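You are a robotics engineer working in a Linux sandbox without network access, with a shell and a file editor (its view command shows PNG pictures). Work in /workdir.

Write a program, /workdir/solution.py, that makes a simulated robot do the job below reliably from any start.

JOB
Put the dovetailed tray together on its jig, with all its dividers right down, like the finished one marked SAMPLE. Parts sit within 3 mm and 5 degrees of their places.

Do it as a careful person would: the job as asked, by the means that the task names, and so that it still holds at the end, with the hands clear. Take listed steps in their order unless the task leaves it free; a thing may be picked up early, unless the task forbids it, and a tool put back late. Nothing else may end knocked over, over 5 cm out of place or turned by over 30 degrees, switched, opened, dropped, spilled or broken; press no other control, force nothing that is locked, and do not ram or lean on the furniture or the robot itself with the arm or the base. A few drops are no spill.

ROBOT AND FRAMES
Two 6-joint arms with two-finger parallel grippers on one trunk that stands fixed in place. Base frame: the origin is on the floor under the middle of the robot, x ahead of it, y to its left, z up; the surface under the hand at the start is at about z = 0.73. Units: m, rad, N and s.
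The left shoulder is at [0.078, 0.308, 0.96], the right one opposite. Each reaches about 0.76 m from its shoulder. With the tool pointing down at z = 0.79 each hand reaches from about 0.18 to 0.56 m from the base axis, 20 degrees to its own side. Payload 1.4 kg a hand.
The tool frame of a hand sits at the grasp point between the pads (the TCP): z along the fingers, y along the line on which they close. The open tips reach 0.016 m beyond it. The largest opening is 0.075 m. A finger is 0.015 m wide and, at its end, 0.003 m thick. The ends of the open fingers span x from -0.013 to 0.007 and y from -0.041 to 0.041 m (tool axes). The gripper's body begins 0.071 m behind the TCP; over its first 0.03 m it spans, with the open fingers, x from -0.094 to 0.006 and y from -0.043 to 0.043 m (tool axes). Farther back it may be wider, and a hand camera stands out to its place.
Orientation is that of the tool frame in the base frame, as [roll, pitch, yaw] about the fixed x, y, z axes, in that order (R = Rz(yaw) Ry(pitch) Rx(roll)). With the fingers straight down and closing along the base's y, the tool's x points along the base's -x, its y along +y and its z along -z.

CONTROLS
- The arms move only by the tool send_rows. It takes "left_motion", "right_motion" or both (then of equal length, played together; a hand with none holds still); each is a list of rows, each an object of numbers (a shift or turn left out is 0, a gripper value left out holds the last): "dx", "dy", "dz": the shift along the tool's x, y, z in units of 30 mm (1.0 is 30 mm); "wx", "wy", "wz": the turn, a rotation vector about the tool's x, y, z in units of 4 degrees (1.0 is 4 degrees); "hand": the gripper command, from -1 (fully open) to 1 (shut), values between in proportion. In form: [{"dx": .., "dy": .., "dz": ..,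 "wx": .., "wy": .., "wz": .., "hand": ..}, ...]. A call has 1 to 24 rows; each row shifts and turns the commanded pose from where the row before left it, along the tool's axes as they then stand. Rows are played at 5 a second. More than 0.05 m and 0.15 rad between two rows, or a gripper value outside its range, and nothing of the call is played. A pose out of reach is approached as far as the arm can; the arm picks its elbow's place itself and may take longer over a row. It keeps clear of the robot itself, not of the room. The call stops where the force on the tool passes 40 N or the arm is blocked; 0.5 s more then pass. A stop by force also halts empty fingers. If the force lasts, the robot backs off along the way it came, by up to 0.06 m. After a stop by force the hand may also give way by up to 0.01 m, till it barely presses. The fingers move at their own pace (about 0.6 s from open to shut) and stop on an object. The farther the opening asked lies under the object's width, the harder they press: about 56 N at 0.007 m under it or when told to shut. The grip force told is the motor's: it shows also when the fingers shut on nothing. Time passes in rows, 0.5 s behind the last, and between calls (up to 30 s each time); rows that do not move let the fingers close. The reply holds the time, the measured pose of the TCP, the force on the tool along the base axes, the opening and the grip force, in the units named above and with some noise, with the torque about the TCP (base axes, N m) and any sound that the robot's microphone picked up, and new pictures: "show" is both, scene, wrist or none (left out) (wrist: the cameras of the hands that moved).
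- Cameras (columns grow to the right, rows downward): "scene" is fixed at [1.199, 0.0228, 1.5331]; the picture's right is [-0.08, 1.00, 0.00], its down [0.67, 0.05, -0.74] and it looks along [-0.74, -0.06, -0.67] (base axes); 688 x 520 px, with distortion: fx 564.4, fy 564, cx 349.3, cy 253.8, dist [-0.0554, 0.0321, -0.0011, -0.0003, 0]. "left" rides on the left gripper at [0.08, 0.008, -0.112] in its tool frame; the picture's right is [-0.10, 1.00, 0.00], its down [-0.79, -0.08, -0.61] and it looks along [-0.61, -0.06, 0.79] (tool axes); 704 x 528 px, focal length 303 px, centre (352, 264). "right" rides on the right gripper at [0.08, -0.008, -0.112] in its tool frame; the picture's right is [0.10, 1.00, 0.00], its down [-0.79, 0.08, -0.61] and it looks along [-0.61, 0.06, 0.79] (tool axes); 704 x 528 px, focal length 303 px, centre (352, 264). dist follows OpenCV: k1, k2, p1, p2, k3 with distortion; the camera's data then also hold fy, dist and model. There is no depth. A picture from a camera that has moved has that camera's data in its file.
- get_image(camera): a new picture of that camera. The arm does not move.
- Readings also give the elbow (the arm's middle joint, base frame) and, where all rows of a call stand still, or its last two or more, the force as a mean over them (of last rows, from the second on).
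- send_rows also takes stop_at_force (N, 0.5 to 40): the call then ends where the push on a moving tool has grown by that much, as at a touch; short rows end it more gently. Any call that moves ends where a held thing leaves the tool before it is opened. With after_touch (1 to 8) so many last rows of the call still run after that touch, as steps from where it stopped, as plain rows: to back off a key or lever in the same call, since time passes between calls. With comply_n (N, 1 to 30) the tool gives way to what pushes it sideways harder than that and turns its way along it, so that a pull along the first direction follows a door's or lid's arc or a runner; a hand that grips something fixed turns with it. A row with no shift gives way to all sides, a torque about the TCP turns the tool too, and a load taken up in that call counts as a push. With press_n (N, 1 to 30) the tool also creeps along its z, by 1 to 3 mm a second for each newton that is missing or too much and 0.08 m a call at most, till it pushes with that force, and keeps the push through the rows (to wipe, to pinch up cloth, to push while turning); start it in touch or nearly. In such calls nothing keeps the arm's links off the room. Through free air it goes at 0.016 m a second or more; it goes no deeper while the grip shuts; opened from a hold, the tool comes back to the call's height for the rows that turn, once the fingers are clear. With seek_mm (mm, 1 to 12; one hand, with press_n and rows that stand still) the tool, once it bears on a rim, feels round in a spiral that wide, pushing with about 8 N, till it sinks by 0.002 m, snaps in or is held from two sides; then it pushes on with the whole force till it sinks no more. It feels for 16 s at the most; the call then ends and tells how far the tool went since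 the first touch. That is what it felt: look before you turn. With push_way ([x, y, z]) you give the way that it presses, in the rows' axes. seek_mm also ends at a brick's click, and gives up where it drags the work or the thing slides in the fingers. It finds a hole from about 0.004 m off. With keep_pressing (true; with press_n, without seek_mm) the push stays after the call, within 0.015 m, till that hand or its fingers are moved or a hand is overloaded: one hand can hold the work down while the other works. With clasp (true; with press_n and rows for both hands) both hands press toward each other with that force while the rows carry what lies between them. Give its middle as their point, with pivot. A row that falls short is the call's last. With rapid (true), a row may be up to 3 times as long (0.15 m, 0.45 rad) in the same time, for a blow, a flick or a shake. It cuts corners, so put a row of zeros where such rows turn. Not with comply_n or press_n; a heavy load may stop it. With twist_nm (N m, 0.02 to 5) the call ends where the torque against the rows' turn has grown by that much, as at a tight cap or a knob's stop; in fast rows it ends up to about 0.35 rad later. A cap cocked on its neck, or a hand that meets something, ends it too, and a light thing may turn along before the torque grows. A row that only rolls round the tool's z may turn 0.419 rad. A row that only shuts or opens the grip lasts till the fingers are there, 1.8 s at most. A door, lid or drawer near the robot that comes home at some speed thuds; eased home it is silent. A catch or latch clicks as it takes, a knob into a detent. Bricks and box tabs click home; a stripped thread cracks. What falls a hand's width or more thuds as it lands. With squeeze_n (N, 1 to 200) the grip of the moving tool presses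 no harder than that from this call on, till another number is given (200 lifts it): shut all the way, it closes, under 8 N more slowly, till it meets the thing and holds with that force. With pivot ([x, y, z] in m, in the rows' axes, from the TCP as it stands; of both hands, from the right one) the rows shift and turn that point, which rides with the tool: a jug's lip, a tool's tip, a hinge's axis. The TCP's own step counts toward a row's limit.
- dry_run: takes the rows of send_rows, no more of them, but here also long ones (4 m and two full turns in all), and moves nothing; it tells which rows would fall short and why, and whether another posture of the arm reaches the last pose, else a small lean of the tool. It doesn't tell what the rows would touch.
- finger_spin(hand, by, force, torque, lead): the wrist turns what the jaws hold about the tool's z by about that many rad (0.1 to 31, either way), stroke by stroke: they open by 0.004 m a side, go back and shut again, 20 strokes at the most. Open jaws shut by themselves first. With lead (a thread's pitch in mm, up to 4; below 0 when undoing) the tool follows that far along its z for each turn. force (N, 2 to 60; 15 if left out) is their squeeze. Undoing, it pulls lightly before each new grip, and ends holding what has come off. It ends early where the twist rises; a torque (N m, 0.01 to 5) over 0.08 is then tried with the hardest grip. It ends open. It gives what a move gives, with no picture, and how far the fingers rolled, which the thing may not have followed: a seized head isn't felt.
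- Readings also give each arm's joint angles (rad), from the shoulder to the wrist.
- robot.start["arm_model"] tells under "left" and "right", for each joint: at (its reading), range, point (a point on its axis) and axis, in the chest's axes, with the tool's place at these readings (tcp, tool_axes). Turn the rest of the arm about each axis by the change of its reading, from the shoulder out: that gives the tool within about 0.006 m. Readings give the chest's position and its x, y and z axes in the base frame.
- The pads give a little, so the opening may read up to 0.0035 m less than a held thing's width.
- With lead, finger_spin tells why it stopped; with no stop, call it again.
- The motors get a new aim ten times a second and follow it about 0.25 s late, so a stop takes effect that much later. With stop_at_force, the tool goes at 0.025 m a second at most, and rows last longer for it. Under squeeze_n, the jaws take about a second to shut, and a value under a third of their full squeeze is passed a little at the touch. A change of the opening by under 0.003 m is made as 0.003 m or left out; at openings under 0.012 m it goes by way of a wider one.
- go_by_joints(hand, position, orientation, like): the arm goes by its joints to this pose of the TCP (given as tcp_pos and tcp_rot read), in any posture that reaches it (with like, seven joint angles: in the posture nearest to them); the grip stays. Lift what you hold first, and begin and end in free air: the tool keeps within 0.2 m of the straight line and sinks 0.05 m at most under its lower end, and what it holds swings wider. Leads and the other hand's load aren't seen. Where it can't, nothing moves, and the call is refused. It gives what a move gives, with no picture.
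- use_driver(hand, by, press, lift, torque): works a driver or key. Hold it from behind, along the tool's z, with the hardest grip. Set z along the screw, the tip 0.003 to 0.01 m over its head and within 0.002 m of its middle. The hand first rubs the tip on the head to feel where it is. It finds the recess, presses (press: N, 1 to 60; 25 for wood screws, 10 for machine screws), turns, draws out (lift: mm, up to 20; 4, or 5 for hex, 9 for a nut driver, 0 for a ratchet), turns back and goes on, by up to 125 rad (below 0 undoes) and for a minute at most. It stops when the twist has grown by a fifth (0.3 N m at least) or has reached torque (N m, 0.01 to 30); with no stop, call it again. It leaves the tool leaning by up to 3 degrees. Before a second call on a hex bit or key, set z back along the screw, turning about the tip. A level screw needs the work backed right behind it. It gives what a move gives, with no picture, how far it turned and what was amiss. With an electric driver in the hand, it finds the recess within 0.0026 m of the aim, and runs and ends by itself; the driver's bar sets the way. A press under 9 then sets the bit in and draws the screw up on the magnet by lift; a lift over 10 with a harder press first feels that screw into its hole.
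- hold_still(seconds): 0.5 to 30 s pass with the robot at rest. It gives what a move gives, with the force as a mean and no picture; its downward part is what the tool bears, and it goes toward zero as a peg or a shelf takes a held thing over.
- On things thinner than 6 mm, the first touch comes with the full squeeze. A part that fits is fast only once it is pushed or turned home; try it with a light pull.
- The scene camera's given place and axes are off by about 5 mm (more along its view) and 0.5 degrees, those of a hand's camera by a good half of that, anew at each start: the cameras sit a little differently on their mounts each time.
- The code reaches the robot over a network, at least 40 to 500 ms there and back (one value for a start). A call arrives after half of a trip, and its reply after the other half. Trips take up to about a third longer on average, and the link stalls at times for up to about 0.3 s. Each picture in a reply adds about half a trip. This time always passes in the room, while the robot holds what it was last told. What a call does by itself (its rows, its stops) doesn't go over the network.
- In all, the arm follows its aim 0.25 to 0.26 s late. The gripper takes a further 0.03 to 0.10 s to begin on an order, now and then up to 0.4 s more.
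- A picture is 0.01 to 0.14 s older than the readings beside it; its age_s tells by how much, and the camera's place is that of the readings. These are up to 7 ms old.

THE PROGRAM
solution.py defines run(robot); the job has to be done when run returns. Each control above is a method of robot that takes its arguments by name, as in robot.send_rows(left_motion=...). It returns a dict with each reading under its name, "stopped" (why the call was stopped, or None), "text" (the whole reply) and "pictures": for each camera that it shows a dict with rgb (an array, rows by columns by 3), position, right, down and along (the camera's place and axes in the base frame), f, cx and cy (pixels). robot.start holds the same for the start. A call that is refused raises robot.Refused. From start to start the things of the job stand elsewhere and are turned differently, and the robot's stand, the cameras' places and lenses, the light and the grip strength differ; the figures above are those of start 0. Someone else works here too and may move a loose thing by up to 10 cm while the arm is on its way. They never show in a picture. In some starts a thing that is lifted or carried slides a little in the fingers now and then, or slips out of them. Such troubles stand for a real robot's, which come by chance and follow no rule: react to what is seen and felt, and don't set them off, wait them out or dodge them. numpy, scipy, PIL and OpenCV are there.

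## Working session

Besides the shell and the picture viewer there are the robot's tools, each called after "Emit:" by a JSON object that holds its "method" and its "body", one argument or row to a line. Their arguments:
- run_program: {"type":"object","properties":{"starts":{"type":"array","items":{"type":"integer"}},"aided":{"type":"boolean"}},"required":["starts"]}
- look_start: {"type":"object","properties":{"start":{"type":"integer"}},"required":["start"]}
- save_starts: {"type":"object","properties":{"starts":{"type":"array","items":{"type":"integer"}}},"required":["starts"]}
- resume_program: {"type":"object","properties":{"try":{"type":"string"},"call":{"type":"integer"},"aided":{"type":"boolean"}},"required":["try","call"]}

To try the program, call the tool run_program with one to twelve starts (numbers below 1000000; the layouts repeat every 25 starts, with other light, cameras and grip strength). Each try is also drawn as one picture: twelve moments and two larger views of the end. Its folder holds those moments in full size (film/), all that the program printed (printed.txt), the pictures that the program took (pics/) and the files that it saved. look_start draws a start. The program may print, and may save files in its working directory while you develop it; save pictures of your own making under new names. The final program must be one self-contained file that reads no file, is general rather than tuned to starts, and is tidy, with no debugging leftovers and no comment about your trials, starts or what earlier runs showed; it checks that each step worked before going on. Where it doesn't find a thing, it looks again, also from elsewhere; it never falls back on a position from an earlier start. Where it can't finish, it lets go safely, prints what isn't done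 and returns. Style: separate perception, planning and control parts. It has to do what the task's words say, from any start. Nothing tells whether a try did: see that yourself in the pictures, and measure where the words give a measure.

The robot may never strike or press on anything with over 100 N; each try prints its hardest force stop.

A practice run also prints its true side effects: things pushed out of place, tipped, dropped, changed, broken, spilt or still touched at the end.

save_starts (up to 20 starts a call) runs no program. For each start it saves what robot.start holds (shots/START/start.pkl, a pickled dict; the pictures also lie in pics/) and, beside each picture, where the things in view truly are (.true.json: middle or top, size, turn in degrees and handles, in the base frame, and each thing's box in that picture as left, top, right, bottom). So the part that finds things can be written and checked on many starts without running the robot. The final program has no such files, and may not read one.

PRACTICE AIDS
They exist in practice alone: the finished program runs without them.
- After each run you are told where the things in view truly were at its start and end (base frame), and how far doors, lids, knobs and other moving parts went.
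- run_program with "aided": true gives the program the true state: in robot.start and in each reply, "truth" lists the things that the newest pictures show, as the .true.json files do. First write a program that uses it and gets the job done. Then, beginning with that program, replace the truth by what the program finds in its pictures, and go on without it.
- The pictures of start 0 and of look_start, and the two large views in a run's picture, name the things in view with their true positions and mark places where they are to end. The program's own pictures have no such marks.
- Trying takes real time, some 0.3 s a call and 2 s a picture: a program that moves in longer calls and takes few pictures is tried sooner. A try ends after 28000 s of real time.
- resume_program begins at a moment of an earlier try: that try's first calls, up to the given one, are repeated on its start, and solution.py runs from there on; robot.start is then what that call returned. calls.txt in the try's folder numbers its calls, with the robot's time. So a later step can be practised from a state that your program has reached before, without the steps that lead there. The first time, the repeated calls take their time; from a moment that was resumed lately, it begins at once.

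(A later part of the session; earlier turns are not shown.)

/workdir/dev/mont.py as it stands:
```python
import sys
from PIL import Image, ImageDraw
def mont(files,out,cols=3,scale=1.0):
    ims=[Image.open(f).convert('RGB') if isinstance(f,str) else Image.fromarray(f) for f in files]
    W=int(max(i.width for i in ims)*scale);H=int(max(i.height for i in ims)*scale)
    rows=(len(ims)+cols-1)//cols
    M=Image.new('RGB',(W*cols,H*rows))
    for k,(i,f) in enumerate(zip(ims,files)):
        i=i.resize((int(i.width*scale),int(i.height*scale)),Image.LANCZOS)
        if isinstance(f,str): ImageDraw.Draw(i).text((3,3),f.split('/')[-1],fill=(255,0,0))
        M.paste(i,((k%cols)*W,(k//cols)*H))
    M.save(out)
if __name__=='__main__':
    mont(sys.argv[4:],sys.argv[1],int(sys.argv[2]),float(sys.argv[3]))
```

View /workdir/pics/a.png

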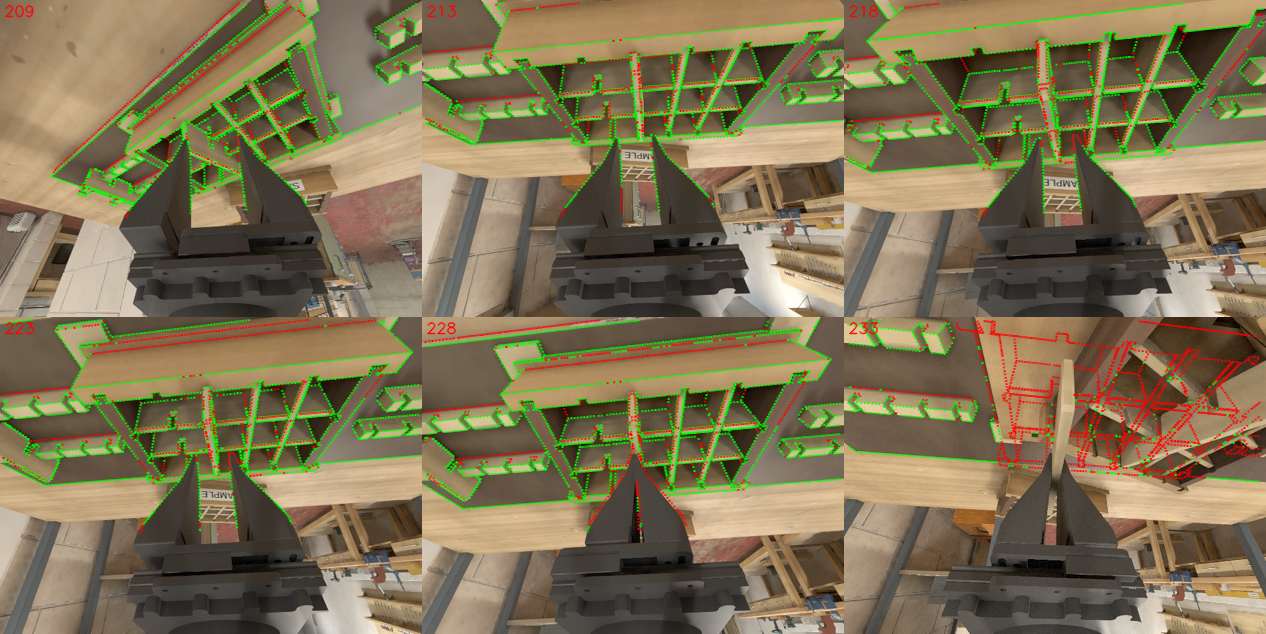

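```bash
cd /workdir
for r in runs/023*; do awk -v r=${r##*start} '/flips/{f=$0} /!! seek/{s=$0} /sought/{ if (s ~ /divider|side|end/) {gsub(/[\047,\[\]]/,"",f); split(f,a," "); split(s,b," "); print r, $2, b[3], a[2],a[3],a[4],a[5], "|", $(NF-1), $NF}}' $r/dev.txt | awk '!/^601/ || NR<3' | head -5; done; cd dev; python v.py 023_start601 2 0.9 142 143; cat d2.py
```

```text
601 99 long 113/0.83 114/0.82 136/0.91 138/0.92 | 0.2 0.0]
601 144 short 85/0.92 86/0.93 82/0.89 85/0.89 | 178.8 0.0]
602 38 side 122/0.58 192/0.76 128/0.66 213/0.92 | 4.4 4.0]
602 80 end 112/0.70 132/0.79 117/0.71 135/0.80 | 1.2 0.0]
602 138 long 112/0.92 111/0.92 65/0.66 65/0.66 | 106.7 107.0]
602 193 short 83/0.76 78/0.74 101/0.88 98/0.88 | 8.5 9.0]
603 31 side 171/0.67 190/0.79 186/0.72 220/0.90 | 0.4 0.0]
603 56 end 99/0.72 125/0.85 101/0.73 125/0.84 | 0.4 0.0]
603 123 long 110/0.83 109/0.82 122/0.86 124/0.88 | 0.3 0.0]
604 20 side 187/0.72 95/0.45 242/0.81 152/0.52 | 97.7 98.0]
604 52 side 266/0.83 159/0.53 207/0.71 108/0.46 | 97.2 97.0]
604 91 side 150/0.69 196/0.84 165/0.75 218/0.93 | 0.2 0.0]
604 204 short 107/0.89 107/0.88 73/0.69 74/0.70 | 90.4 90.0]
606 77 long 176/0.97 175/0.97 119/0.76 120/0.77 | 91.4 90.0]
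606 120 long 105/0.79 107/0.80 126/0.86 125/0.86 | 0.3 0.0]
606 169 short 116/0.75 113/0.74 146/0.90 147/0.90 | 68.6 68.0]
607 107 short 76/0.85 68/0.82 91/0.93 93/0.93 | 0.0 0.0]
607 143 short 143/0.91 146/0.92 103/0.74 106/0.75 | 91.2 90.0]
607 186 short 89/0.73 86/0.71 117/0.87 116/0.86 | 67.3 68.0]
609 52 end 102/0.74 137/0.79 102/0.74 139/0.79 | 89.9 90.0]
609 145 short 43/0.57 42/0.56 61/0.64 52/0.62 | 42.8 23.0]
609 148 short 32/0.59 34/0.59 34/0.60 33/0.59 | 42.1 23.0]
609 151 short 350/0.91 357/0.91 285/0.77 287/0.78 | 22.7 23.0]
609 205 short 105/0.84 103/0.84 125/0.95 127/0.95 | 0.1 0.0]
613 12 side 135/0.64 289/0.78 169/0.75 313/0.83 | 90.9 90.0]
613 84 end 122/0.78 147/0.88 120/0.76 147/0.88 | 179.6 0.0]
613 120 end 93/0.75 106/0.86 90/0.73 108/0.86 | 0.2 0.0]
613 206 short 77/0.76 75/0.74 98/0.89 97/0.88 | 14.0 14.0]
613 302 short 32/0.67 30/0.64 39/0.73 40/0.73 | 86.0 90.0]
614 32 side 179/0.79 286/0.82 190/0.85 305/0.87 | 74.6 75.0]
614 72 end 74/0.69 101/0.89 73/0.68 98/0.87 | 179.5 0.0]
614 139 long 206/0.82 209/0.83 251/0.95 251/0.95 | 70.5 70.0]
615 51 end 134/0.85 169/0.88 129/0.84 165/0.87 | 91.9 90.0]
615 60 end 123/0.85 160/0.88 125/0.85 156/0.88 | 91.7 90.0]
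615 78 end 126/0.85 159/0.89 121/0.84 153/0.87 | 91.3 90.0]
617 12 side 125/0.58 250/0.70 142/0.64 276/0.75 | 86.7 86.0]
617 122 short 55/0.67 56/0.68 80/0.88 81/0.89 | 0.5 0.0]
617 159 short 91/0.74 90/0.73 113/0.91 113/0.90 | 67.9 68.0]
619 74 end 143/0.78 150/0.85 140/0.77 153/0.86 | 1.0 0.0]
619 97 long 110/0.84 110/0.83 121/0.87 120/0.89 | 0.2 0.0]
619 141 short 112/0.80 113/0.81 141/0.94 147/0.94 | 69.1 68.0]
import sys,pickle,glob,cv2,numpy as np,time
sys.path.insert(0,'/workdir/dev');sys.path.insert(0,'/workdir')
import solution as S,devlog as dev
from solution import *
from mont import mont
dev.ON='print'
def load(f):
    D=pickle.load(open(f,'rb'));st=pickle.load(open(f.rsplit('/',1)[0]+'/start.pkl','rb'));w=S.World(st);views=[]
    for name,pic,state in D['shots']:
        dev.load(w,state,vars(S));views.append(w.keepsake(name,dev.unpack(pic)))
    views.append(View(dev.unpack(D['after']),w.scene_camera,3.0))
    part=w.parts[D['part']];part.put(D['last']);return D,w,part,views
def truth_err(w,D,part):
    centre=apply(part.world,(part.shape.low+part.shape.high)/2)
    ts=[t for t in D['truth'] if t['name'].endswith(part.kind.name)];c=apply(inverse(w.jig.world),centre)
    t=min(ts,key=lambda t:np.linalg.norm(np.array(t['centre'])-D['jig']-c));return np.linalg.norm(np.array(t['centre'])-D['jig']-c)*1000,t
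if __name__=='__main__':
  for f in sorted(glob.glob('/workdir/runs/017*/drop_*.pkl'))[int(sys.argv[1]):int(sys.argv[2])]:
    D,w,part,views=load(f);t=time.time();k=part.kind
    part.attach(None);w.seek(part,views,0);ok=bool(part.parent);e,T=truth_err(w,D,part)
    print(f[-23:],k.name,ok,f'{time.time()-t:.0f}s err {e:.1f} tilt',T['tilt'],round(np.degrees(np.arccos(part.world[2,2]))))
    if e<4: pickle.dump(part.world,open(f.replace('drop_','found_'),'wb'))
```

View /workdir/pics/a.png

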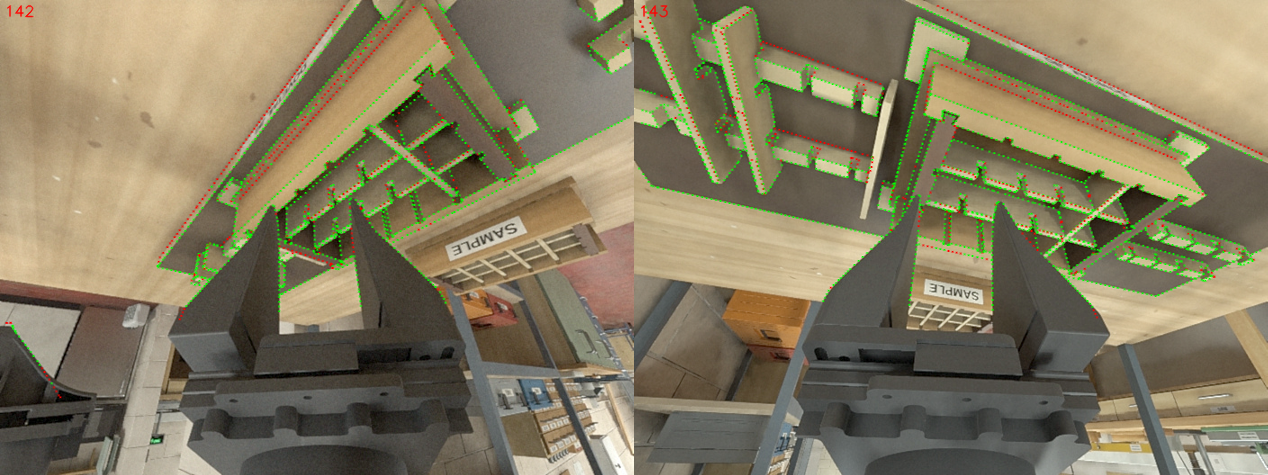

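```bash
cd /workdir; wc -l src/*; cat src/j_job.py
```

```text
      0 src/__pycache__
    113 src/a_geom.py
    241 src/b_model.py
    349 src/c_vision.py
    148 src/d_kinematics.py
    327 src/e_world.py
    276 src/f_plan.py
    216 src/g_arm.py
    230 src/h_pilot.py
    169 src/i_landing.py
    291 src/j_job.py
   2360 total
from i_landing import *


# ============================================================================
# The job
# ============================================================================

PATIENCE = 12  # attempts in a row that get the tray no further
SEATED = spread((2, 2.5, 2), (3.5, 1, 1))  # how far off a part may seem and still count as seated


class Assembler:
    """Fills the seats in their order, checks each step, and takes stock after any that fails."""

    def __init__(self, robot):
        self.world = World(robot.start)
        self.pilots = {name: Pilot(robot, self.world, name) for name in HANDS}
        for pilot, partner in itertools.permutations(self.pilots.values()):
            pilot.partner = partner
        self.planner = Planner(self.world, {name: pilot.arm.calibration for name, pilot in self.pilots.items()})
        self.troubles = (Failed, Interrupted, robot.Refused, np.linalg.LinAlgError)
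        self.prepared = False

    def find_jig(self):
        """Looks for the jig with the scene camera, and failing that from each hand."""
        self.pilots["left"].update()
        if any(self.world.oversee(self.pilots["left"].overview()) for _ in range(3)):
            return
        for pilot, y in itertools.product(self.pilots.values(), (0.1, 0.2)):
            pilot.travel(self.planner.lookout(pilot.name, self.world.jig.world[:3, 3] + (0, pilot.side * y, 0)))
            pilot.update()
            if self.world.find_jig(pilot.arm.picture(), pilot.hand.camera, spread(8, 3)):
                return
        raise Failed("the jig isn't to be seen")

    def prepare(self):
        """Finds the jig, and learns how each hand and its camera truly stand."""
        for pilot in self.pilots.values():
            pilot.arm.jump(pilot.home)
            pilot.parked = True
        self.find_jig()
        for pilot in self.pilots.values():
            for y in (0.3, 0.22, 0.38):
                pilot.travel(shift(0.27, y * pilot.side, 0.84) @ spin(y=math.pi + 10 * DEG), 0.04)
                pilot.update()
                if self.world.learn_mount(pilot.name, pilot.arm.picture()):
                    break
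            dev.say("mount", pilot.name, dev.vec(offset(pilot.hand.nominal, pilot.hand.tool.local)))  #DEV
            for y, yaw, tilt in ((0.2, -10, 20), (0.1, 50, 10)):
                point = apply(self.world.jig.world, (0, pilot.side * y, 0))
                pilot.travel(self.planner.lookout(pilot.name, point, pilot.side * yaw * DEG, tilt * DEG))
                pilot.look()
        self.prepared = True

    def misplacement(self, pilot, part, place, play=IN_SEAT):
        """Looks how far a part's upper half is off a place that it should stand at."""
        part.expect(self.world.bottom, play, inverse(self.world.bottom.world) @ place)
        rest, upper = part.rest, shift(z=0.7 * part.kind.height)
        span = STRAYED if play is STANDING else TIPPED if part.kind is SIDE else STUCK
        pilot.insist(part, span, span)
        dev.say(f"  check {dev.vec(offset(rest @ upper, part.local @ upper))}")  #DEV
        return offset(rest @ upper, part.local @ upper)

    def stand_up(self, pilot, part, stop):
        """Tips a side that was put in at a lean upright, with the finger that it leans on."""
        way, begin = math.copysign(1, stop.lean), pilot.arm.tool
        finger = -math.copysign(1, way * begin[:3, 1] @ stop.pose[:3, 1])
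        tip = np.array([0, finger * pilot.arm.opening / 2, 12 * MM])
        goal = apply(inverse(stop.pose) @ begin, tip)

        def error_of(tool):
            miss = np.r_[apply(inverse(stop.pose) @ tool, tip) - goal, offset(begin, tool)[3:]]
            return miss / spread((4, 1.2, 4), (8, 4, 2))

        for beyond in (0.5, 3, 6):
            goal[1] = way * (beyond * MM - part.kind.thickness / 2)
            pilot.steer(error_of, 3)
            if self.misplacement(pilot, part, stop.pose)[3] * way < SEATED[3]:
                return

    def confirm(self, pilot, part, seat):
        """Makes sure that a part is right down in a seat, pressing on it if it stands high."""
        if part.kind.reversible and self.world.in_seat_frame(part, seat)[0, 0] < 0:
            part.local = part.local @ spin(z=math.pi)
        for presses in range(5):
            place = self.world.bottom.world @ seat.spot
            error = self.misplacement(pilot, part, place)
            if dev.once("press " + seat.name): error = np.eye(6)[2] * 0.01  #DEV
            if (np.abs(error) < SEATED).all():
                part.expect(self.world.bottom, IN_SEAT, seat.spot)
                part.seat = seat
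                return
            if abs(error[3]) > SEATED[3] or presses == 4:
                raise Failed(f"the {seat.name} isn't seated")
            dev.say("  !! press")  #DEV
            hand, tool = self.planner.pressure_point(part)
            pilot = self.pilots[hand]
            pilot.press(part, tool, place)

    def set_down(self, pilot, berth):
        """Stands the held part in a berth."""
        part, place = pilot.hand.held, self.world.jig.world @ berth.spot
        Landing(pilot, lambda: Stop(place), berth.depth, rack=berth.depth > 0).run()
        pilot.release()
        pilot.rise()
        self.misplacement(pilot, part, upright(part.world, place[2, 3]), STANDING)
        if not self.world.berthed(part):
            raise Failed(f"the {part.kind.name} doesn't stand where it was put")

    def insert(self, pilot, seat, stop):
        """Puts the held part into a seat."""
        part = pilot.hand.held
        flip = spin(z=0 if (inverse(stop.pose) @ self.world.seat_pose(seat))[0, 0] > 0 else math.pi)
        hosts = [host for host in map(self.world.seated, seat.hosts) if not self.world.pinned(host)]
        landing = Landing(pilot, lambda: stop._replace(pose=self.world.seat_pose(seat) @ flip), seat.kind.sink, hosts)
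        landing.run()
        pilot.release()
        if abs(stop.lean) > SEATED[3]:
            if self.misplacement(pilot, part, landing.stop().pose)[3] * math.copysign(1, stop.lean) > SEATED[3]:
                self.stand_up(pilot, part, landing.stop())
        pilot.rise()
        self.confirm(pilot, part, seat)

    def fill(self, seat):
        """Brings a part to a seat; one that has already been moved comes first."""
        parts = [part for part in self.world.parts if part.kind is seat.kind and not part.seat]
        moved = [part for part in parts if part.parent is not self.world.jig]
        route = moved and self.planner.route(seat, moved) or self.planner.route(seat, parts)
        if not route:
            raise Failed(f"no hand can bring the {seat.name}")
        part, legs = route
        for leg in legs:
            dev.say(f"== {seat.name if leg is legs[-1] else 'set down'} {leg.hand} cost {leg.cost:.1f} grasp {dev.vec(offset(np.eye(4), leg.grasp.tool))} lean {leg.stop.lean / DEG:.0f} short {leg.stop.short}")  #DEV
            pilot = self.pilots[leg.hand]
            dev.pending(seat.name)  #DEV
            with self.planner.trying(leg.hand):
                pilot.pick(part, leg.grasp)
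                if dev.once("fail " + seat.name): raise Failed("injected")  #DEV
                if leg is legs[-1]:
                    self.insert(pilot, seat, leg.stop)
                else:
                    self.set_down(pilot, Berth(inverse(self.world.jig.world) @ leg.stop.pose, 0.0, 0.0))
        self.planner.mishaps.clear()

    def overlook(self, pilot, point, yaw=0.0):
        """Sends a hand to look down on a point."""
        pilot.travel(pilot.raised(self.planner.lookout(pilot.name, point, pilot.side * yaw)), 0.04)
        return pilot.look()

    def nearest(self, point):
        return self.pilots["left" if point[1] > 0 else "right"]

    def search(self):
        """Looks for the lost parts with the scene camera and with both hands, from ever more sides."""
        for part in [part for part in self.world.parts if not part.parent]:
            for pilot in self.pilots.values():
                pilot.park()
            point = part.world[:3, 3]
            views = [View(pilot.overview(), self.world.scene_camera, 3.0)] if self.world.overseen else []
            for failures, yaw in enumerate((0, 55 * DEG, -55 * DEG)):
                for pilot in (self.nearest(point).partner, self.nearest(point)):
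                    with contextlib.suppress(Failed):
                        if self.overlook(pilot, point, yaw):
                            views.append(self.world.keepsake(pilot.name, pilot.picture))
                self.world.seek(part, views, failures)
                if part.parent:
                    break

    def inspect(self, part, seat):
        """Takes a close look at a part that seems to be in a seat, and presses it home if need be."""
        found = part.world
        pilot = self.nearest(found[:3, 3])
        try:
            self.overlook(pilot, found[:3, 3])
            self.confirm(pilot, part, seat)
        except Failed as trouble:
            print(f"Trouble: {trouble}")
            for pilot in self.pilots.values():
                pilot.withdraw()
            if not part.seat:
                part.put(found)
                part.expect(self.world.bottom, UNSURE)

    def survey(self):
        """Looks over the tray and the racks, finds every part that has left its place, and checks those in seats."""
        self.search()
        points = apply(self.world.jig.world, [(0, y, 0) for y in (-0.26, 0, 0.26)])
        known = [part for part in self.world.parts if part.parent]
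        closest = [np.linalg.norm(points - part.world[:3, 3], axis=1).argmin() for part in known]
        doubted = []
        for i in sorted(set(closest)):
            evidence = self.overlook(self.nearest(points[i]), points[i])
            for part in itertools.compress(known, np.equal(closest, i)) if evidence else ():
                dev.say(f"    survey {part.kind.name} {evidence.support(part):.2f}/{evidence.amount(part):.0f}")  #DEV
                if evidence.support(part) < POOR and evidence.amount(part) > 20:
                    doubted.append(part)
        for part in doubted:
            self.world.lose(part)
        self.search()
        for seat, part in itertools.product(SEATS, self.world.parts):
            if part.seat is seat and part in doubted or self.world.awaits(seat, part):
                self.inspect(part, seat)

    def stow(self, pilot):
        """Stands the held part in a free berth, passing it from hand to hand till it is held by its top."""
        part = pilot.hand.held
        for _ in range(3):
            held = pilot.grasp._replace(tool=inverse(part.local))
            refuges = self.planner.refuges(pilot.name, part, held.tool)
            if refuges:
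                berth = refuges[self.planner.mishaps["berth"] % len(refuges)]
                dev.say("== put back", pilot.name, "cost", dev.vec(offset(np.eye(4), berth.spot)))  #DEV
                with self.planner.trying("berth"):
                    self.set_down(pilot, berth)
                return
            leg = self.planner.hand_over(pilot.name, part, held) or self.planner.hand_over(pilot.name, part, held, True)
            if not leg:
                break
            dev.say("== hand over", leg.hand, "cost", f"{leg.cost:.1f}", dev.vec(offset(np.eye(4), leg.grasp.tool)), dev.vec(offset(np.eye(4), leg.stop.pose)))  #DEV
            pilot = pilot.partner
            with self.planner.trying(manner(leg.hand, leg.grasp)):
                pilot.take_over(leg.grasp, leg.stop.pose)
        dev.say("== lay down", pilot.name)  #DEV
        pilot.lay_down()

    def rescue(self, strays):
        """Picks up the first of some stray parts that a hand can get at, and stows it."""
        for part in strays:
            leg = self.planner.rescue(part)
            if leg:
                dev.say("== rescue", part.kind.name, leg.hand, "cost", f"{leg.cost:.1f}", dev.vec(offset(np.eye(4), leg.grasp.tool)), leg.grasp.opening, dev.vec(offset(self.world.jig.world, part.world)))  #DEV
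                with self.planner.trying(manner(leg.hand, leg.grasp)):
                    self.pilots[leg.hand].pick(part, leg.grasp)
                    self.stow(self.pilots[leg.hand])
                return
        raise Failed(f"no hand can get at the fallen {strays[0].kind.name}")

    def recover(self):
        """Empties the hands, finds all the parts, and stands up those that lie about."""
        for pilot in self.pilots.values():
            pilot.withdraw()
        self.find_jig()
        for pilot in [pilot for pilot in self.pilots.values() if pilot.hand.held]:
            self.stow(pilot)
        for _ in self.world.parts:
            self.survey()
            if self.world.strays():
                self.rescue(self.world.strays())
            elif all(part.parent for part in self.world.parts):
                return
            else:
                raise Failed("a part is lost")
        raise Failed("the parts don't stay where they are put")

    def work(self):
        attempts = Counter()  # by the least number of vacant seats so far
        while max(attempts.values(), default=0) < PATIENCE:
            try:
                if not self.prepared:
                    self.prepare()
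                elif attempts:
                    self.recover()
                for seat in self.world.vacant():
                    dev.save(self, globals(), SEATS.index(seat))  #DEV
                    self.fill(seat)
                    if dev.once("stop " + seat.name): return  #DEV
                self.survey()
                if not self.world.vacant():
                    return
            except self.troubles as trouble:
                print(f"Trouble: {trouble}")
                dev.say("  !! trouble", trouble)  #DEV
            attempts[min([len(self.world.vacant()), *attempts])] += 1

    def leave(self):
        """Ends with both hands empty and clear of the jig."""
        for pilot in self.pilots.values():
            with contextlib.suppress(*self.troubles):
                pilot.lay_down()


def run(robot):
    robot = dev.start(robot)  #DEV
    job = Assembler(robot)
    job.prepared = dev.restore(job, globals())  #DEV
    job.work = dev.guard(job.work)  #DEV
    job.work()
    job.leave()
    missing = [seat.name for seat in job.world.vacant()]
    print("Not done: " + ", ".join(missing) if missing else "The tray is assembled.")
    dev.end()  #DEVwc: src/__pycache__: Is a directory
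```

```bash
cd /workdir; cat src/h_pilot.py src/i_landing.py
```

```text
from g_arm import *


# ============================================================================
# Control: moving a hand by sight
# ============================================================================

class Failed(Exception):
    """A step didn't work."""


class Pilot:
    """Moves one hand about the jig, and keeps it and the world up to date from pictures."""

    def __init__(self, robot, world, name):
        self.robot, self.world, self.name = robot, world, name
        self.arm, self.hand = Arm(robot, name), world.hands[name]
        self.side = 1 if name == "left" else -1
        self.home = self.arm.kinematics.inverse(HOME[name])
        self.parked, self.blind = False, 0
        self.partner = self.picture = self.grasp = None

    def update(self):
        for pilot in (self, self.partner):
            pilot.hand.move(pilot.arm.tool, pilot.arm.opening)

    def overview(self):
        reply = self.robot.get_image(camera="scene")
        dev.truth(reply)  #DEV
        return reply["pictures"]["scene"]

    def look(self, twice=False, doubted=None, span=STRAYED):
        """Learns from the hand's camera where the hand and the parts are; `twice` adds the scene camera."""
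        if self.hand.held and not self.holding():
            raise Failed("the part has slipped from the fingers")
        for _ in range(3):
            overview = self.overview() if twice or doubted else None
            self.picture = self.arm.picture()
            if self.arm.at_rest(self.picture):
                break
        self.update()
        before = self.arm.tool  #DEV
        dev.snapshot(self.world, self.name, self.picture, overview, doubted)  #DEV
        evidence = self.world.track(self.name, self.picture, overview, doubted, span)
        self.blind = 0 if evidence else self.blind + 1
        if self.blind > 2:
            raise Failed("the hand's camera has lost the jig")
        if evidence:
            self.arm.calibration.add(self.arm.q, self.hand.tool.world)
            dev.looked(self, evidence, doubted or self.hand.held or self.partner.hand.held or dev.FOCUS, offset(before, self.hand.tool.world), globals())  #DEV
        return evidence

    def sees(self, part, span=None):
        """Whether a look bears a part out where it is expected or, given a span, anywhere within that."""
        evidence = self.look() if span is None else self.look(doubted=part, span=span)
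        return bool(evidence) and evidence.support(part) > POOR

    def insist(self, part, *spans):
        """Looks for a part within one span after another, and gives it up as lost if no look shows it."""
        if not any(self.sees(part, span) for span in spans):
            self.world.lose(part)
            raise Failed(f"a {part.kind.name} isn't where it should be")

    def solids(self):
        """The solids of the hand and of what it holds, in the tool's frame."""
        held = self.hand.held
        return gripper_solids(np.eye(4), self.arm.opening) + ([(held.shape, held.local)] if held else [])

    def raised(self, tool):
        """The pose straight above one at which the hand and its load clear everything on the table."""
        low = lowest([(shape, tool @ place) for shape, place in self.solids()])
        return shift(z=max(0.0, self.world.ceiling() - low)) @ tool

    def joints_for(self, tool):
        q = self.arm.calibration.inverse(tool)
        if self.arm.kinematics.margin(q) < -0.05:
            raise Failed("a pose is out of reach")
        return q

    def slide(self, tool, pace=8 * MM, free=True, push=()):
        self.arm.follow(self.arm.line_to(self.joints_for(tool), pace), free=free, push=push)

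    def rise(self, free=True):
        self.arm.follow(self.arm.line_to(self.arm.calibration.inverse(self.raised(self.arm.tool))), free=free)

    def swing(self, goal, opening=None):
        self.parked = False
        self.arm.follow(self.arm.arc_to(goal, self.solids(), self.world.ceiling()), opening)

    def travel(self, tool, opening=None):
        self.partner.park()
        self.swing(self.joints_for(tool), opening)

    def park(self):
        if not self.parked:
            self.swing(self.home)
            self.parked = True

    def withdraw(self):
        """Takes the hand home from wherever it has got to, with the part that it may still hold."""
        self.arm.wait()
        part = self.hand.held
        if part and not self.holding():
            self.release()
            self.world.lose(part)
        if not self.parked:
            if not self.hand.held:
                self.arm.grip(min(OPEN, max(self.arm.opening + 6 * MM, 20 * MM)))
            self.rise(free=False)
            self.park()
        self.arm.jump(self.home)
        self.arm.friction, self.blind = Friction(), 0

    def steer(self, error_of, rounds=4):
        """Steps the joints until an error, a function of the tool's pose given in tolerances, is within one."""
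        for _ in range(rounds):
            error = error_of(self.arm.tool)
            dev.say(f"    err {dev.vec(error, [1] * 9)}")  #DEV
            if np.abs(error).max() < 0.8:
                return
            self.arm.step(self.arm.correction(error_of))

    def reach(self, part, tool, lift, tolerance, leeway):
        """Looks and steers by turns till the tool is at a pose in a part's frame, or straight above that."""
        dev.FOCUS = part  #DEV
        for _ in range(3):
            if lift:
                self.insist(part, None, STRAYED)
            else:
                self.look()
            goal = shift(z=lift) @ (upright(part.world) if self.world.berthed(part) else part.world) @ tool
            if np.abs(offset(goal, self.arm.tool) / tolerance).max() < 1:
                break
            self.steer(lambda place: offset(goal, place) / tolerance)
        dev.say(f"    aligned {dev.vec(offset(goal, self.arm.tool))}"); dev.FOCUS = None  #DEV
        if np.abs(offset(goal, self.arm.tool) / tolerance).max() > leeway:
            raise Failed("the hand doesn't get to the part")

    def hover(self, part, tool, opening):
        """Brings the hand straight over a pose in a part's frame."""
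        above = self.raised(part.world @ tool)
        self.travel(above, opening)
        self.reach(part, tool, max(1 * MM, above[2, 3] - (part.world @ tool)[2, 3]), spread((12, 6, 12), (3, 4, 3)), 2)

    def fits(self, kind, local):
        """Whether the jaws stand as wide as a part of some kind is at a pose in the hand."""
        return -3.5 * MM < self.arm.opening - (kind.height if edgewise(local) else kind.thickness) < 2 * MM

    def holding(self):
        return self.fits(self.hand.held.kind, self.hand.held.local)

    def seize(self, part, grasp, halts):
        """Comes in on a part, with a look at each of some distances from a grasp, and grips it."""
        for distance in halts:
            self.slide(part.world @ backed_off(grasp, distance))
            self.reach(part, backed_off(grasp, distance), 0.0, spread((4, 2, 4), (2, 2, 2)), 3)
        self.slide(part.world @ grasp.tool, 5 * MM if halts else 8 * MM, free=not halts)
        self.reach(part, grasp.tool, 0.0, spread((2.5, 2, 1.5 if halts else 2.5), (1.5, 2, 1.2)), 3)
        local = between_pads(inverse(self.arm.tool) @ part.world)
        self.arm.grip(0.0)
        dev.say(f"  gripped {self.arm.opening * 1000:.1f} {self.arm.reply[self.name + '_finger_force']}")  #DEV
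        if not self.fits(part.kind, local):
            self.arm.grip(grasp.opening)
            raise Failed("the fingers missed the part")
        self.hand.held, self.grasp = part, grasp
        part.parent, part.local = self.hand.tool, local
        part.hold(self.hand.tool)
        self.arm.burden = [(np.array([0, 0, part.kind.weight]), apply(local, (0, 0, part.kind.height / 2)))]

    def pick(self, part, grasp):
        """Grips a part and lifts it clear; a stray is approached step by step."""
        halts = () if self.world.berthed(part) else HALTS
        self.hover(part, backed_off(grasp, max(halts, default=0.0)), grasp.opening)
        self.seize(part, grasp, halts)
        dev.gripped(part); dev.WIDTH[self.name] = lambda: self.arm.opening  #DEV
        self.rise(free=False)
        self.look(twice=True)

    def back_out(self, grasp):
        """Opens the jaws, draws them off a part that the other hand holds, and goes home."""
        self.hand.held, self.arm.burden = None, []
        self.arm.grip(grasp.opening)
        clear = self.arm.tool @ inverse(grasp.tool) @ backed_off(grasp)
        self.arm.follow(self.arm.line_to(self.arm.calibration.inverse(clear)), free=False)
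        self.park()

    def take_over(self, grasp, place):
        """Has the other hand hold its part out at a place, and takes it from there."""
        giver, part = self.partner, self.partner.hand.held
        giver.travel(place @ inverse(part.local))
        giver.look(twice=True)
        self.swing(self.joints_for(part.world @ backed_off(grasp, STANDOFF + 15 * MM)), grasp.opening)
        try:
            self.insist(part, None, STRAYED)
            self.seize(part, grasp, HALTS)
        except (Failed, Interrupted):
            self.back_out(grasp)
            raise
        giver.back_out(giver.grasp)
        self.look(twice=True)

    def release(self):
        part, self.arm.burden = self.hand.held, []
        opening = (part.kind.height if edgewise(part.local) else part.kind.thickness) + RELEASE_ROOM
        self.update()
        part.expect(self.world.bottom, UNSURE)
        self.hand.held = None
        self.arm.grip(opening)

    def lay_down(self):
        """Lowers the held part onto the table below the hand's home, and lets it lie as it may."""
        part = self.hand.held
        self.withdraw()
        if self.hand.held:
            self.parked = False
            low = lowest([(shape, self.arm.tool @ place) for shape, place in self.solids()])
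            self.slide(shift(z=TABLE_HEIGHT - 3 * MM - low) @ self.arm.tool, free=False)
            self.release()
            self.world.lose(part)
            self.withdraw()

    def press(self, part, tool, home):
        """Presses a part down toward its home pose with the shut fingers, from a pose of the tool in its frame."""
        self.hover(part, tool, 0.0)
        self.slide(shift(z=6 * MM) @ part.world @ tool)
        self.reach(part, tool, 6 * MM, spread((3, 1.2, 4), (3, 4, 3)), 2)
        rest = max(0.0, part.world[2, 3] - home[2, 3] - 12 * MM)
        self.slide(shift(z=rest) @ home @ tool, 3 * MM, False, [(np.array([0, 0, 0 if rest else -4.0]), FINGERTIP)])
        self.rise(free=False)
        self.arm.grip(part.kind.thickness + JAW_ROOM)
from h_pilot import *


class Landing:
    """Lowers a held part onto a stop, or by `sink` into it, dragging it over the rim where it misses."""

    HOVER = 6 * MM
    ENDS = np.array([-1, 1])

    def __init__(self, pilot, stop, sink, hosts=(), rack=False):
        self.pilot, self.arm, self.part = pilot, pilot.arm, pilot.hand.held
        self.stop, self.sink = stop, sink
        self.hosts = hosts  # the parts round the mouth that may fall over
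        self.reach, self.slack = (25 * MM, 14 * MM) if rack else (self.part.kind.reach, 0.0)
        self.bias = 0.0  # how far along itself the part is aimed off the middle

    def tool_at(self, height):
        return shift(z=height) @ arrival(self.stop()._replace(short=0.0)) @ inverse(self.part.local)

    def misfit(self, tool):
        """How far the foot is off: along itself, across at either end, in height at either end, and in lean."""
        stop, foot = self.stop(), shift(z=self.part.shape.low[2])
        x, y, z, lean, pitch, yaw = offset(stop.pose @ foot, tool @ self.part.local @ foot @ spin(x=-stop.lean))
        x -= np.clip(x, -self.slack, self.slack)
        return x, y + yaw * self.reach * self.ENDS, z - self.sink - pitch * self.reach * self.ENDS, lean

    def _foot(self, where):
        """The point of the foot at a place between its ends (-1 to 1), in the tool's frame."""
        return apply(self.part.local, (where * self.reach, 0, 0))

    def _force(self, along, across, down, where):
        return self.stop().pose[:3, :3] @ (along, across, -down), self._foot(where)

    def _motion(self, where):
        """How a point of the foot moves with each joint, in the stop's axes."""
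        point = apply(self.arm.tool, self._foot(where))
        return self.stop().pose[:3, :3].T @ self.arm.kinematics.jacobian(self.arm.q, point)[:3]

    def _down(self, distance):
        """Lowers the part by the shoulder alone, which moves it more steadily than all joints together do."""
        return -np.eye(6)[SHOULDER] * distance / self._motion(0)[2, SHOULDER]

    def _error_in_air(self, tool):
        along, across, heights, lean = self.misfit(tool)
        drift = self._motion(0) @ self._down(heights.mean())
        return np.r_[(along + drift[0] - self.bias) / 1.2, (across + drift[1]) / 0.8, (heights[0] - heights[1]) / 4,
                     (heights.mean() - self.HOVER) / 5, lean / DEG * MM / 2] / MM / (1 if self.sink else 2.5)

    def _error_on_rim(self, tool):
        along, across, heights, lean = self.misfit(tool)
        return np.r_[(along - self.bias) / 0.5, across / 0.3, (heights[0] - heights[1]) / 6, lean / DEG * MM / 2] / MM

    def _look(self, twice=False):
        self.pilot.look(twice)
        along, across, heights, lean = self.misfit(self.arm.tool)  #DEV
        dev.say(f"  land: lat {dev.vec([along, *across], [1000] * 3)} h {dev.vec(heights, [1000] * 2)} roll {lean / DEG:.1f} b {self.bias * 1000:.1f}")  #DEV
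        return self.misfit(self.arm.tool)[:3]

    def _drag(self, along, across, bearing, stuck):
        """Draws the foot over the rim toward the mouth, the harder the longer it has stuck."""
        change = self.arm.correction(self._error_on_rim, (SWING, PITCH, ROLL, TWIST))
        rise = (self._motion(bearing) @ change)[2]
        wedged = stuck % 2 and rise < -0.4 * MM
        force = 0.04 if wedged else 0.04 + 0.15 * stuck
        forward = np.clip((self.bias - along) / MM, -1, 1) * force
        push = [self._force(forward, np.clip(-2 * miss / MM, -1, 1) * force, 0, end)
                for miss, end in zip(across, self.ENDS)]
        dev.say(f"    drag {stuck} bearing {bearing} wedged {bool(wedged)}")  #DEV
        self.arm.step(change + self._down(rise if wedged else 4 * MM), False, push, rows=4)

    def _work_in(self, bearing, tries):
        """Presses where the foot bears, and rocks it from side to side."""
        rock, press = 0.3 + 0.25 * tries, 1.8 + 0.4 * tries
        dev.say(f"    work in {bearing} {tries}")  #DEV
        self.arm.bear([[self._force(0, rock * sway, press * min(1.0, (row + 1) / 3), bearing)]
                       for row, sway in enumerate((0, 0.5, 1, 0.5, -0.5, -1, -0.5, 0, 0))])

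    def _touch_down(self):
        """Steers the part over the mouth and lowers it; returns how it has come to rest, or None if it hasn't."""
        steers = drops = 0
        while steers + drops < 12:
            along, across, heights = self._look(twice=drops > 1 or not steers + drops)
            if heights.min() < (0.8 + (0.4 if self.sink else 1.5) * drops) * MM:
                return along, across, heights
            if np.abs(self._error_in_air(self.arm.tool)[:4]).max() > 1 + 0.25 * steers and (self.sink or not drops):
                steers += 1
                self.pilot.steer(self._error_in_air)
            else:
                drop = self._down(heights.max() + min(4 + 4 * drops, 16) * MM)
                drops += 1
                self.arm.follow([self.arm.q + drop * share for share in (0.25, 0.5, 0.75, 1)], free=False)
        return None

    def _enter(self, along, across, heights):
        """Gets both ends into the mouth; False if the part has gone astray or doesn't go in."""
        enough = min(3 * MM, 0.6 * (self.sink - self.stop().short))
        before, stuck, tries, pressed = np.full(3, math.inf), 0, 0, False
        for _ in range(14):
            if abs(along) > 5 * MM or np.abs(across).max() > (3 if heights.min() < -3.5 * MM else 5) * MM:
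                return False
            if heights.max() < -enough:
                return True
            if tries > 3:
                return False
            stuck = stuck + 1 if np.abs(np.r_[along, across] - before).max() < 0.4 * MM else max(0, stuck - 1)
            before, sunk = np.r_[along, across], heights < -1.8 * MM
            on_rim = (heights > -2.2 * MM) & (heights < 0.8 * MM)
            bearing = self.ENDS[on_rim].mean() if on_rim.any() else 0.0
            in_line = ((np.abs(across) < 0.8 * MM) | sunk).all()
            if in_line and sunk.sum() == 1 and on_rim[~sunk].all() and np.ptp(heights) > 1.2 * MM:
                lower = self.ENDS[sunk][0]  # the end on the rim lies too far out
                self.bias = lower * np.clip(lower * along + 0.8 * MM, 0, 1.4 * MM)
            elif in_line and pressed and not sunk.any():
                self.bias = 0.6 * MM * (-1) ** tries
            ready = sunk.all() or in_line and not pressed and (abs(along - self.bias) < 0.9 * MM or stuck > 1)
            if ready:
                self._work_in(bearing, tries)
                tries += 1
            else:
                self._drag(along, across, bearing, stuck)
            pressed = ready
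            along, across, heights = self._look(twice=stuck > 0)
        return False

    def _push_home(self):
        """Sinks the part as far as its stop asks, in strokes too short to wedge it; False if it isn't in its seat.

        One that binds on the way is left there, as pulling it up would take its hosts along.
        """
        short, setbacks = self.stop().short, 0
        along, across, heights, _ = self.misfit(self.arm.tool)
        while setbacks < 4:
            left, centred = heights.max() + self.sink, abs(along) < 2 * MM
            if left < (short + 3 * MM if short else 1.5 * MM):
                return True
            goal = max(short - 1 * MM, left - (6 * MM - heights.max() if centred else 2 * MM))
            force = 1 + 1.3 * setbacks if goal < 0 else 0.0
            self.pilot.slide(self.tool_at(goal), 5 * MM, False, [self._force(0, 0, force, 0)])
            along, across, heights = self._look(twice=setbacks > 0)
            if abs(along) > 6 * MM or np.abs(across).max() > 3 * MM:
                return False
            stalled = left - heights.max() - self.sink < 0.4 * (left - goal)
            setbacks += stalled or not centred
            if stalled and centred and goal > 0 and abs(along) < 2 * MM:
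                self._work_in(self.ENDS[heights.argmax()] / 2, setbacks)
                along, across, heights = self._look()
        return heights.max() < -4.5 * MM

    def _lift_off(self):
        """Raises the part after a miss, and makes sure that its hosts still stand."""
        lift = self.HOVER - self.misfit(self.arm.tool)[2].min()
        self.pilot.slide(shift(z=lift) @ self.arm.tool, 5 * MM, False)
        self.bias /= 2
        evidence = self.pilot.look(twice=True)
        for host in self.hosts if evidence else ():
            if evidence.amount(host) > 50 and evidence.support(host) < FAIR:
                self.pilot.insist(host, TIPPED)

    def run(self):
        self.pilot.travel(self.pilot.raised(self.tool_at(self.sink)))
        self.pilot.look(twice=True)
        for _ in range(8):
            self.pilot.slide(self.tool_at(self.sink + self.HOVER + 2 * MM))
            landed = self._touch_down()
            if landed and (not self.sink or self._enter(*landed) and self._push_home()):
                return
            dev.say("  !! landing again")  #DEV
            self._lift_off()
        raise Failed("it doesn't go in")
```

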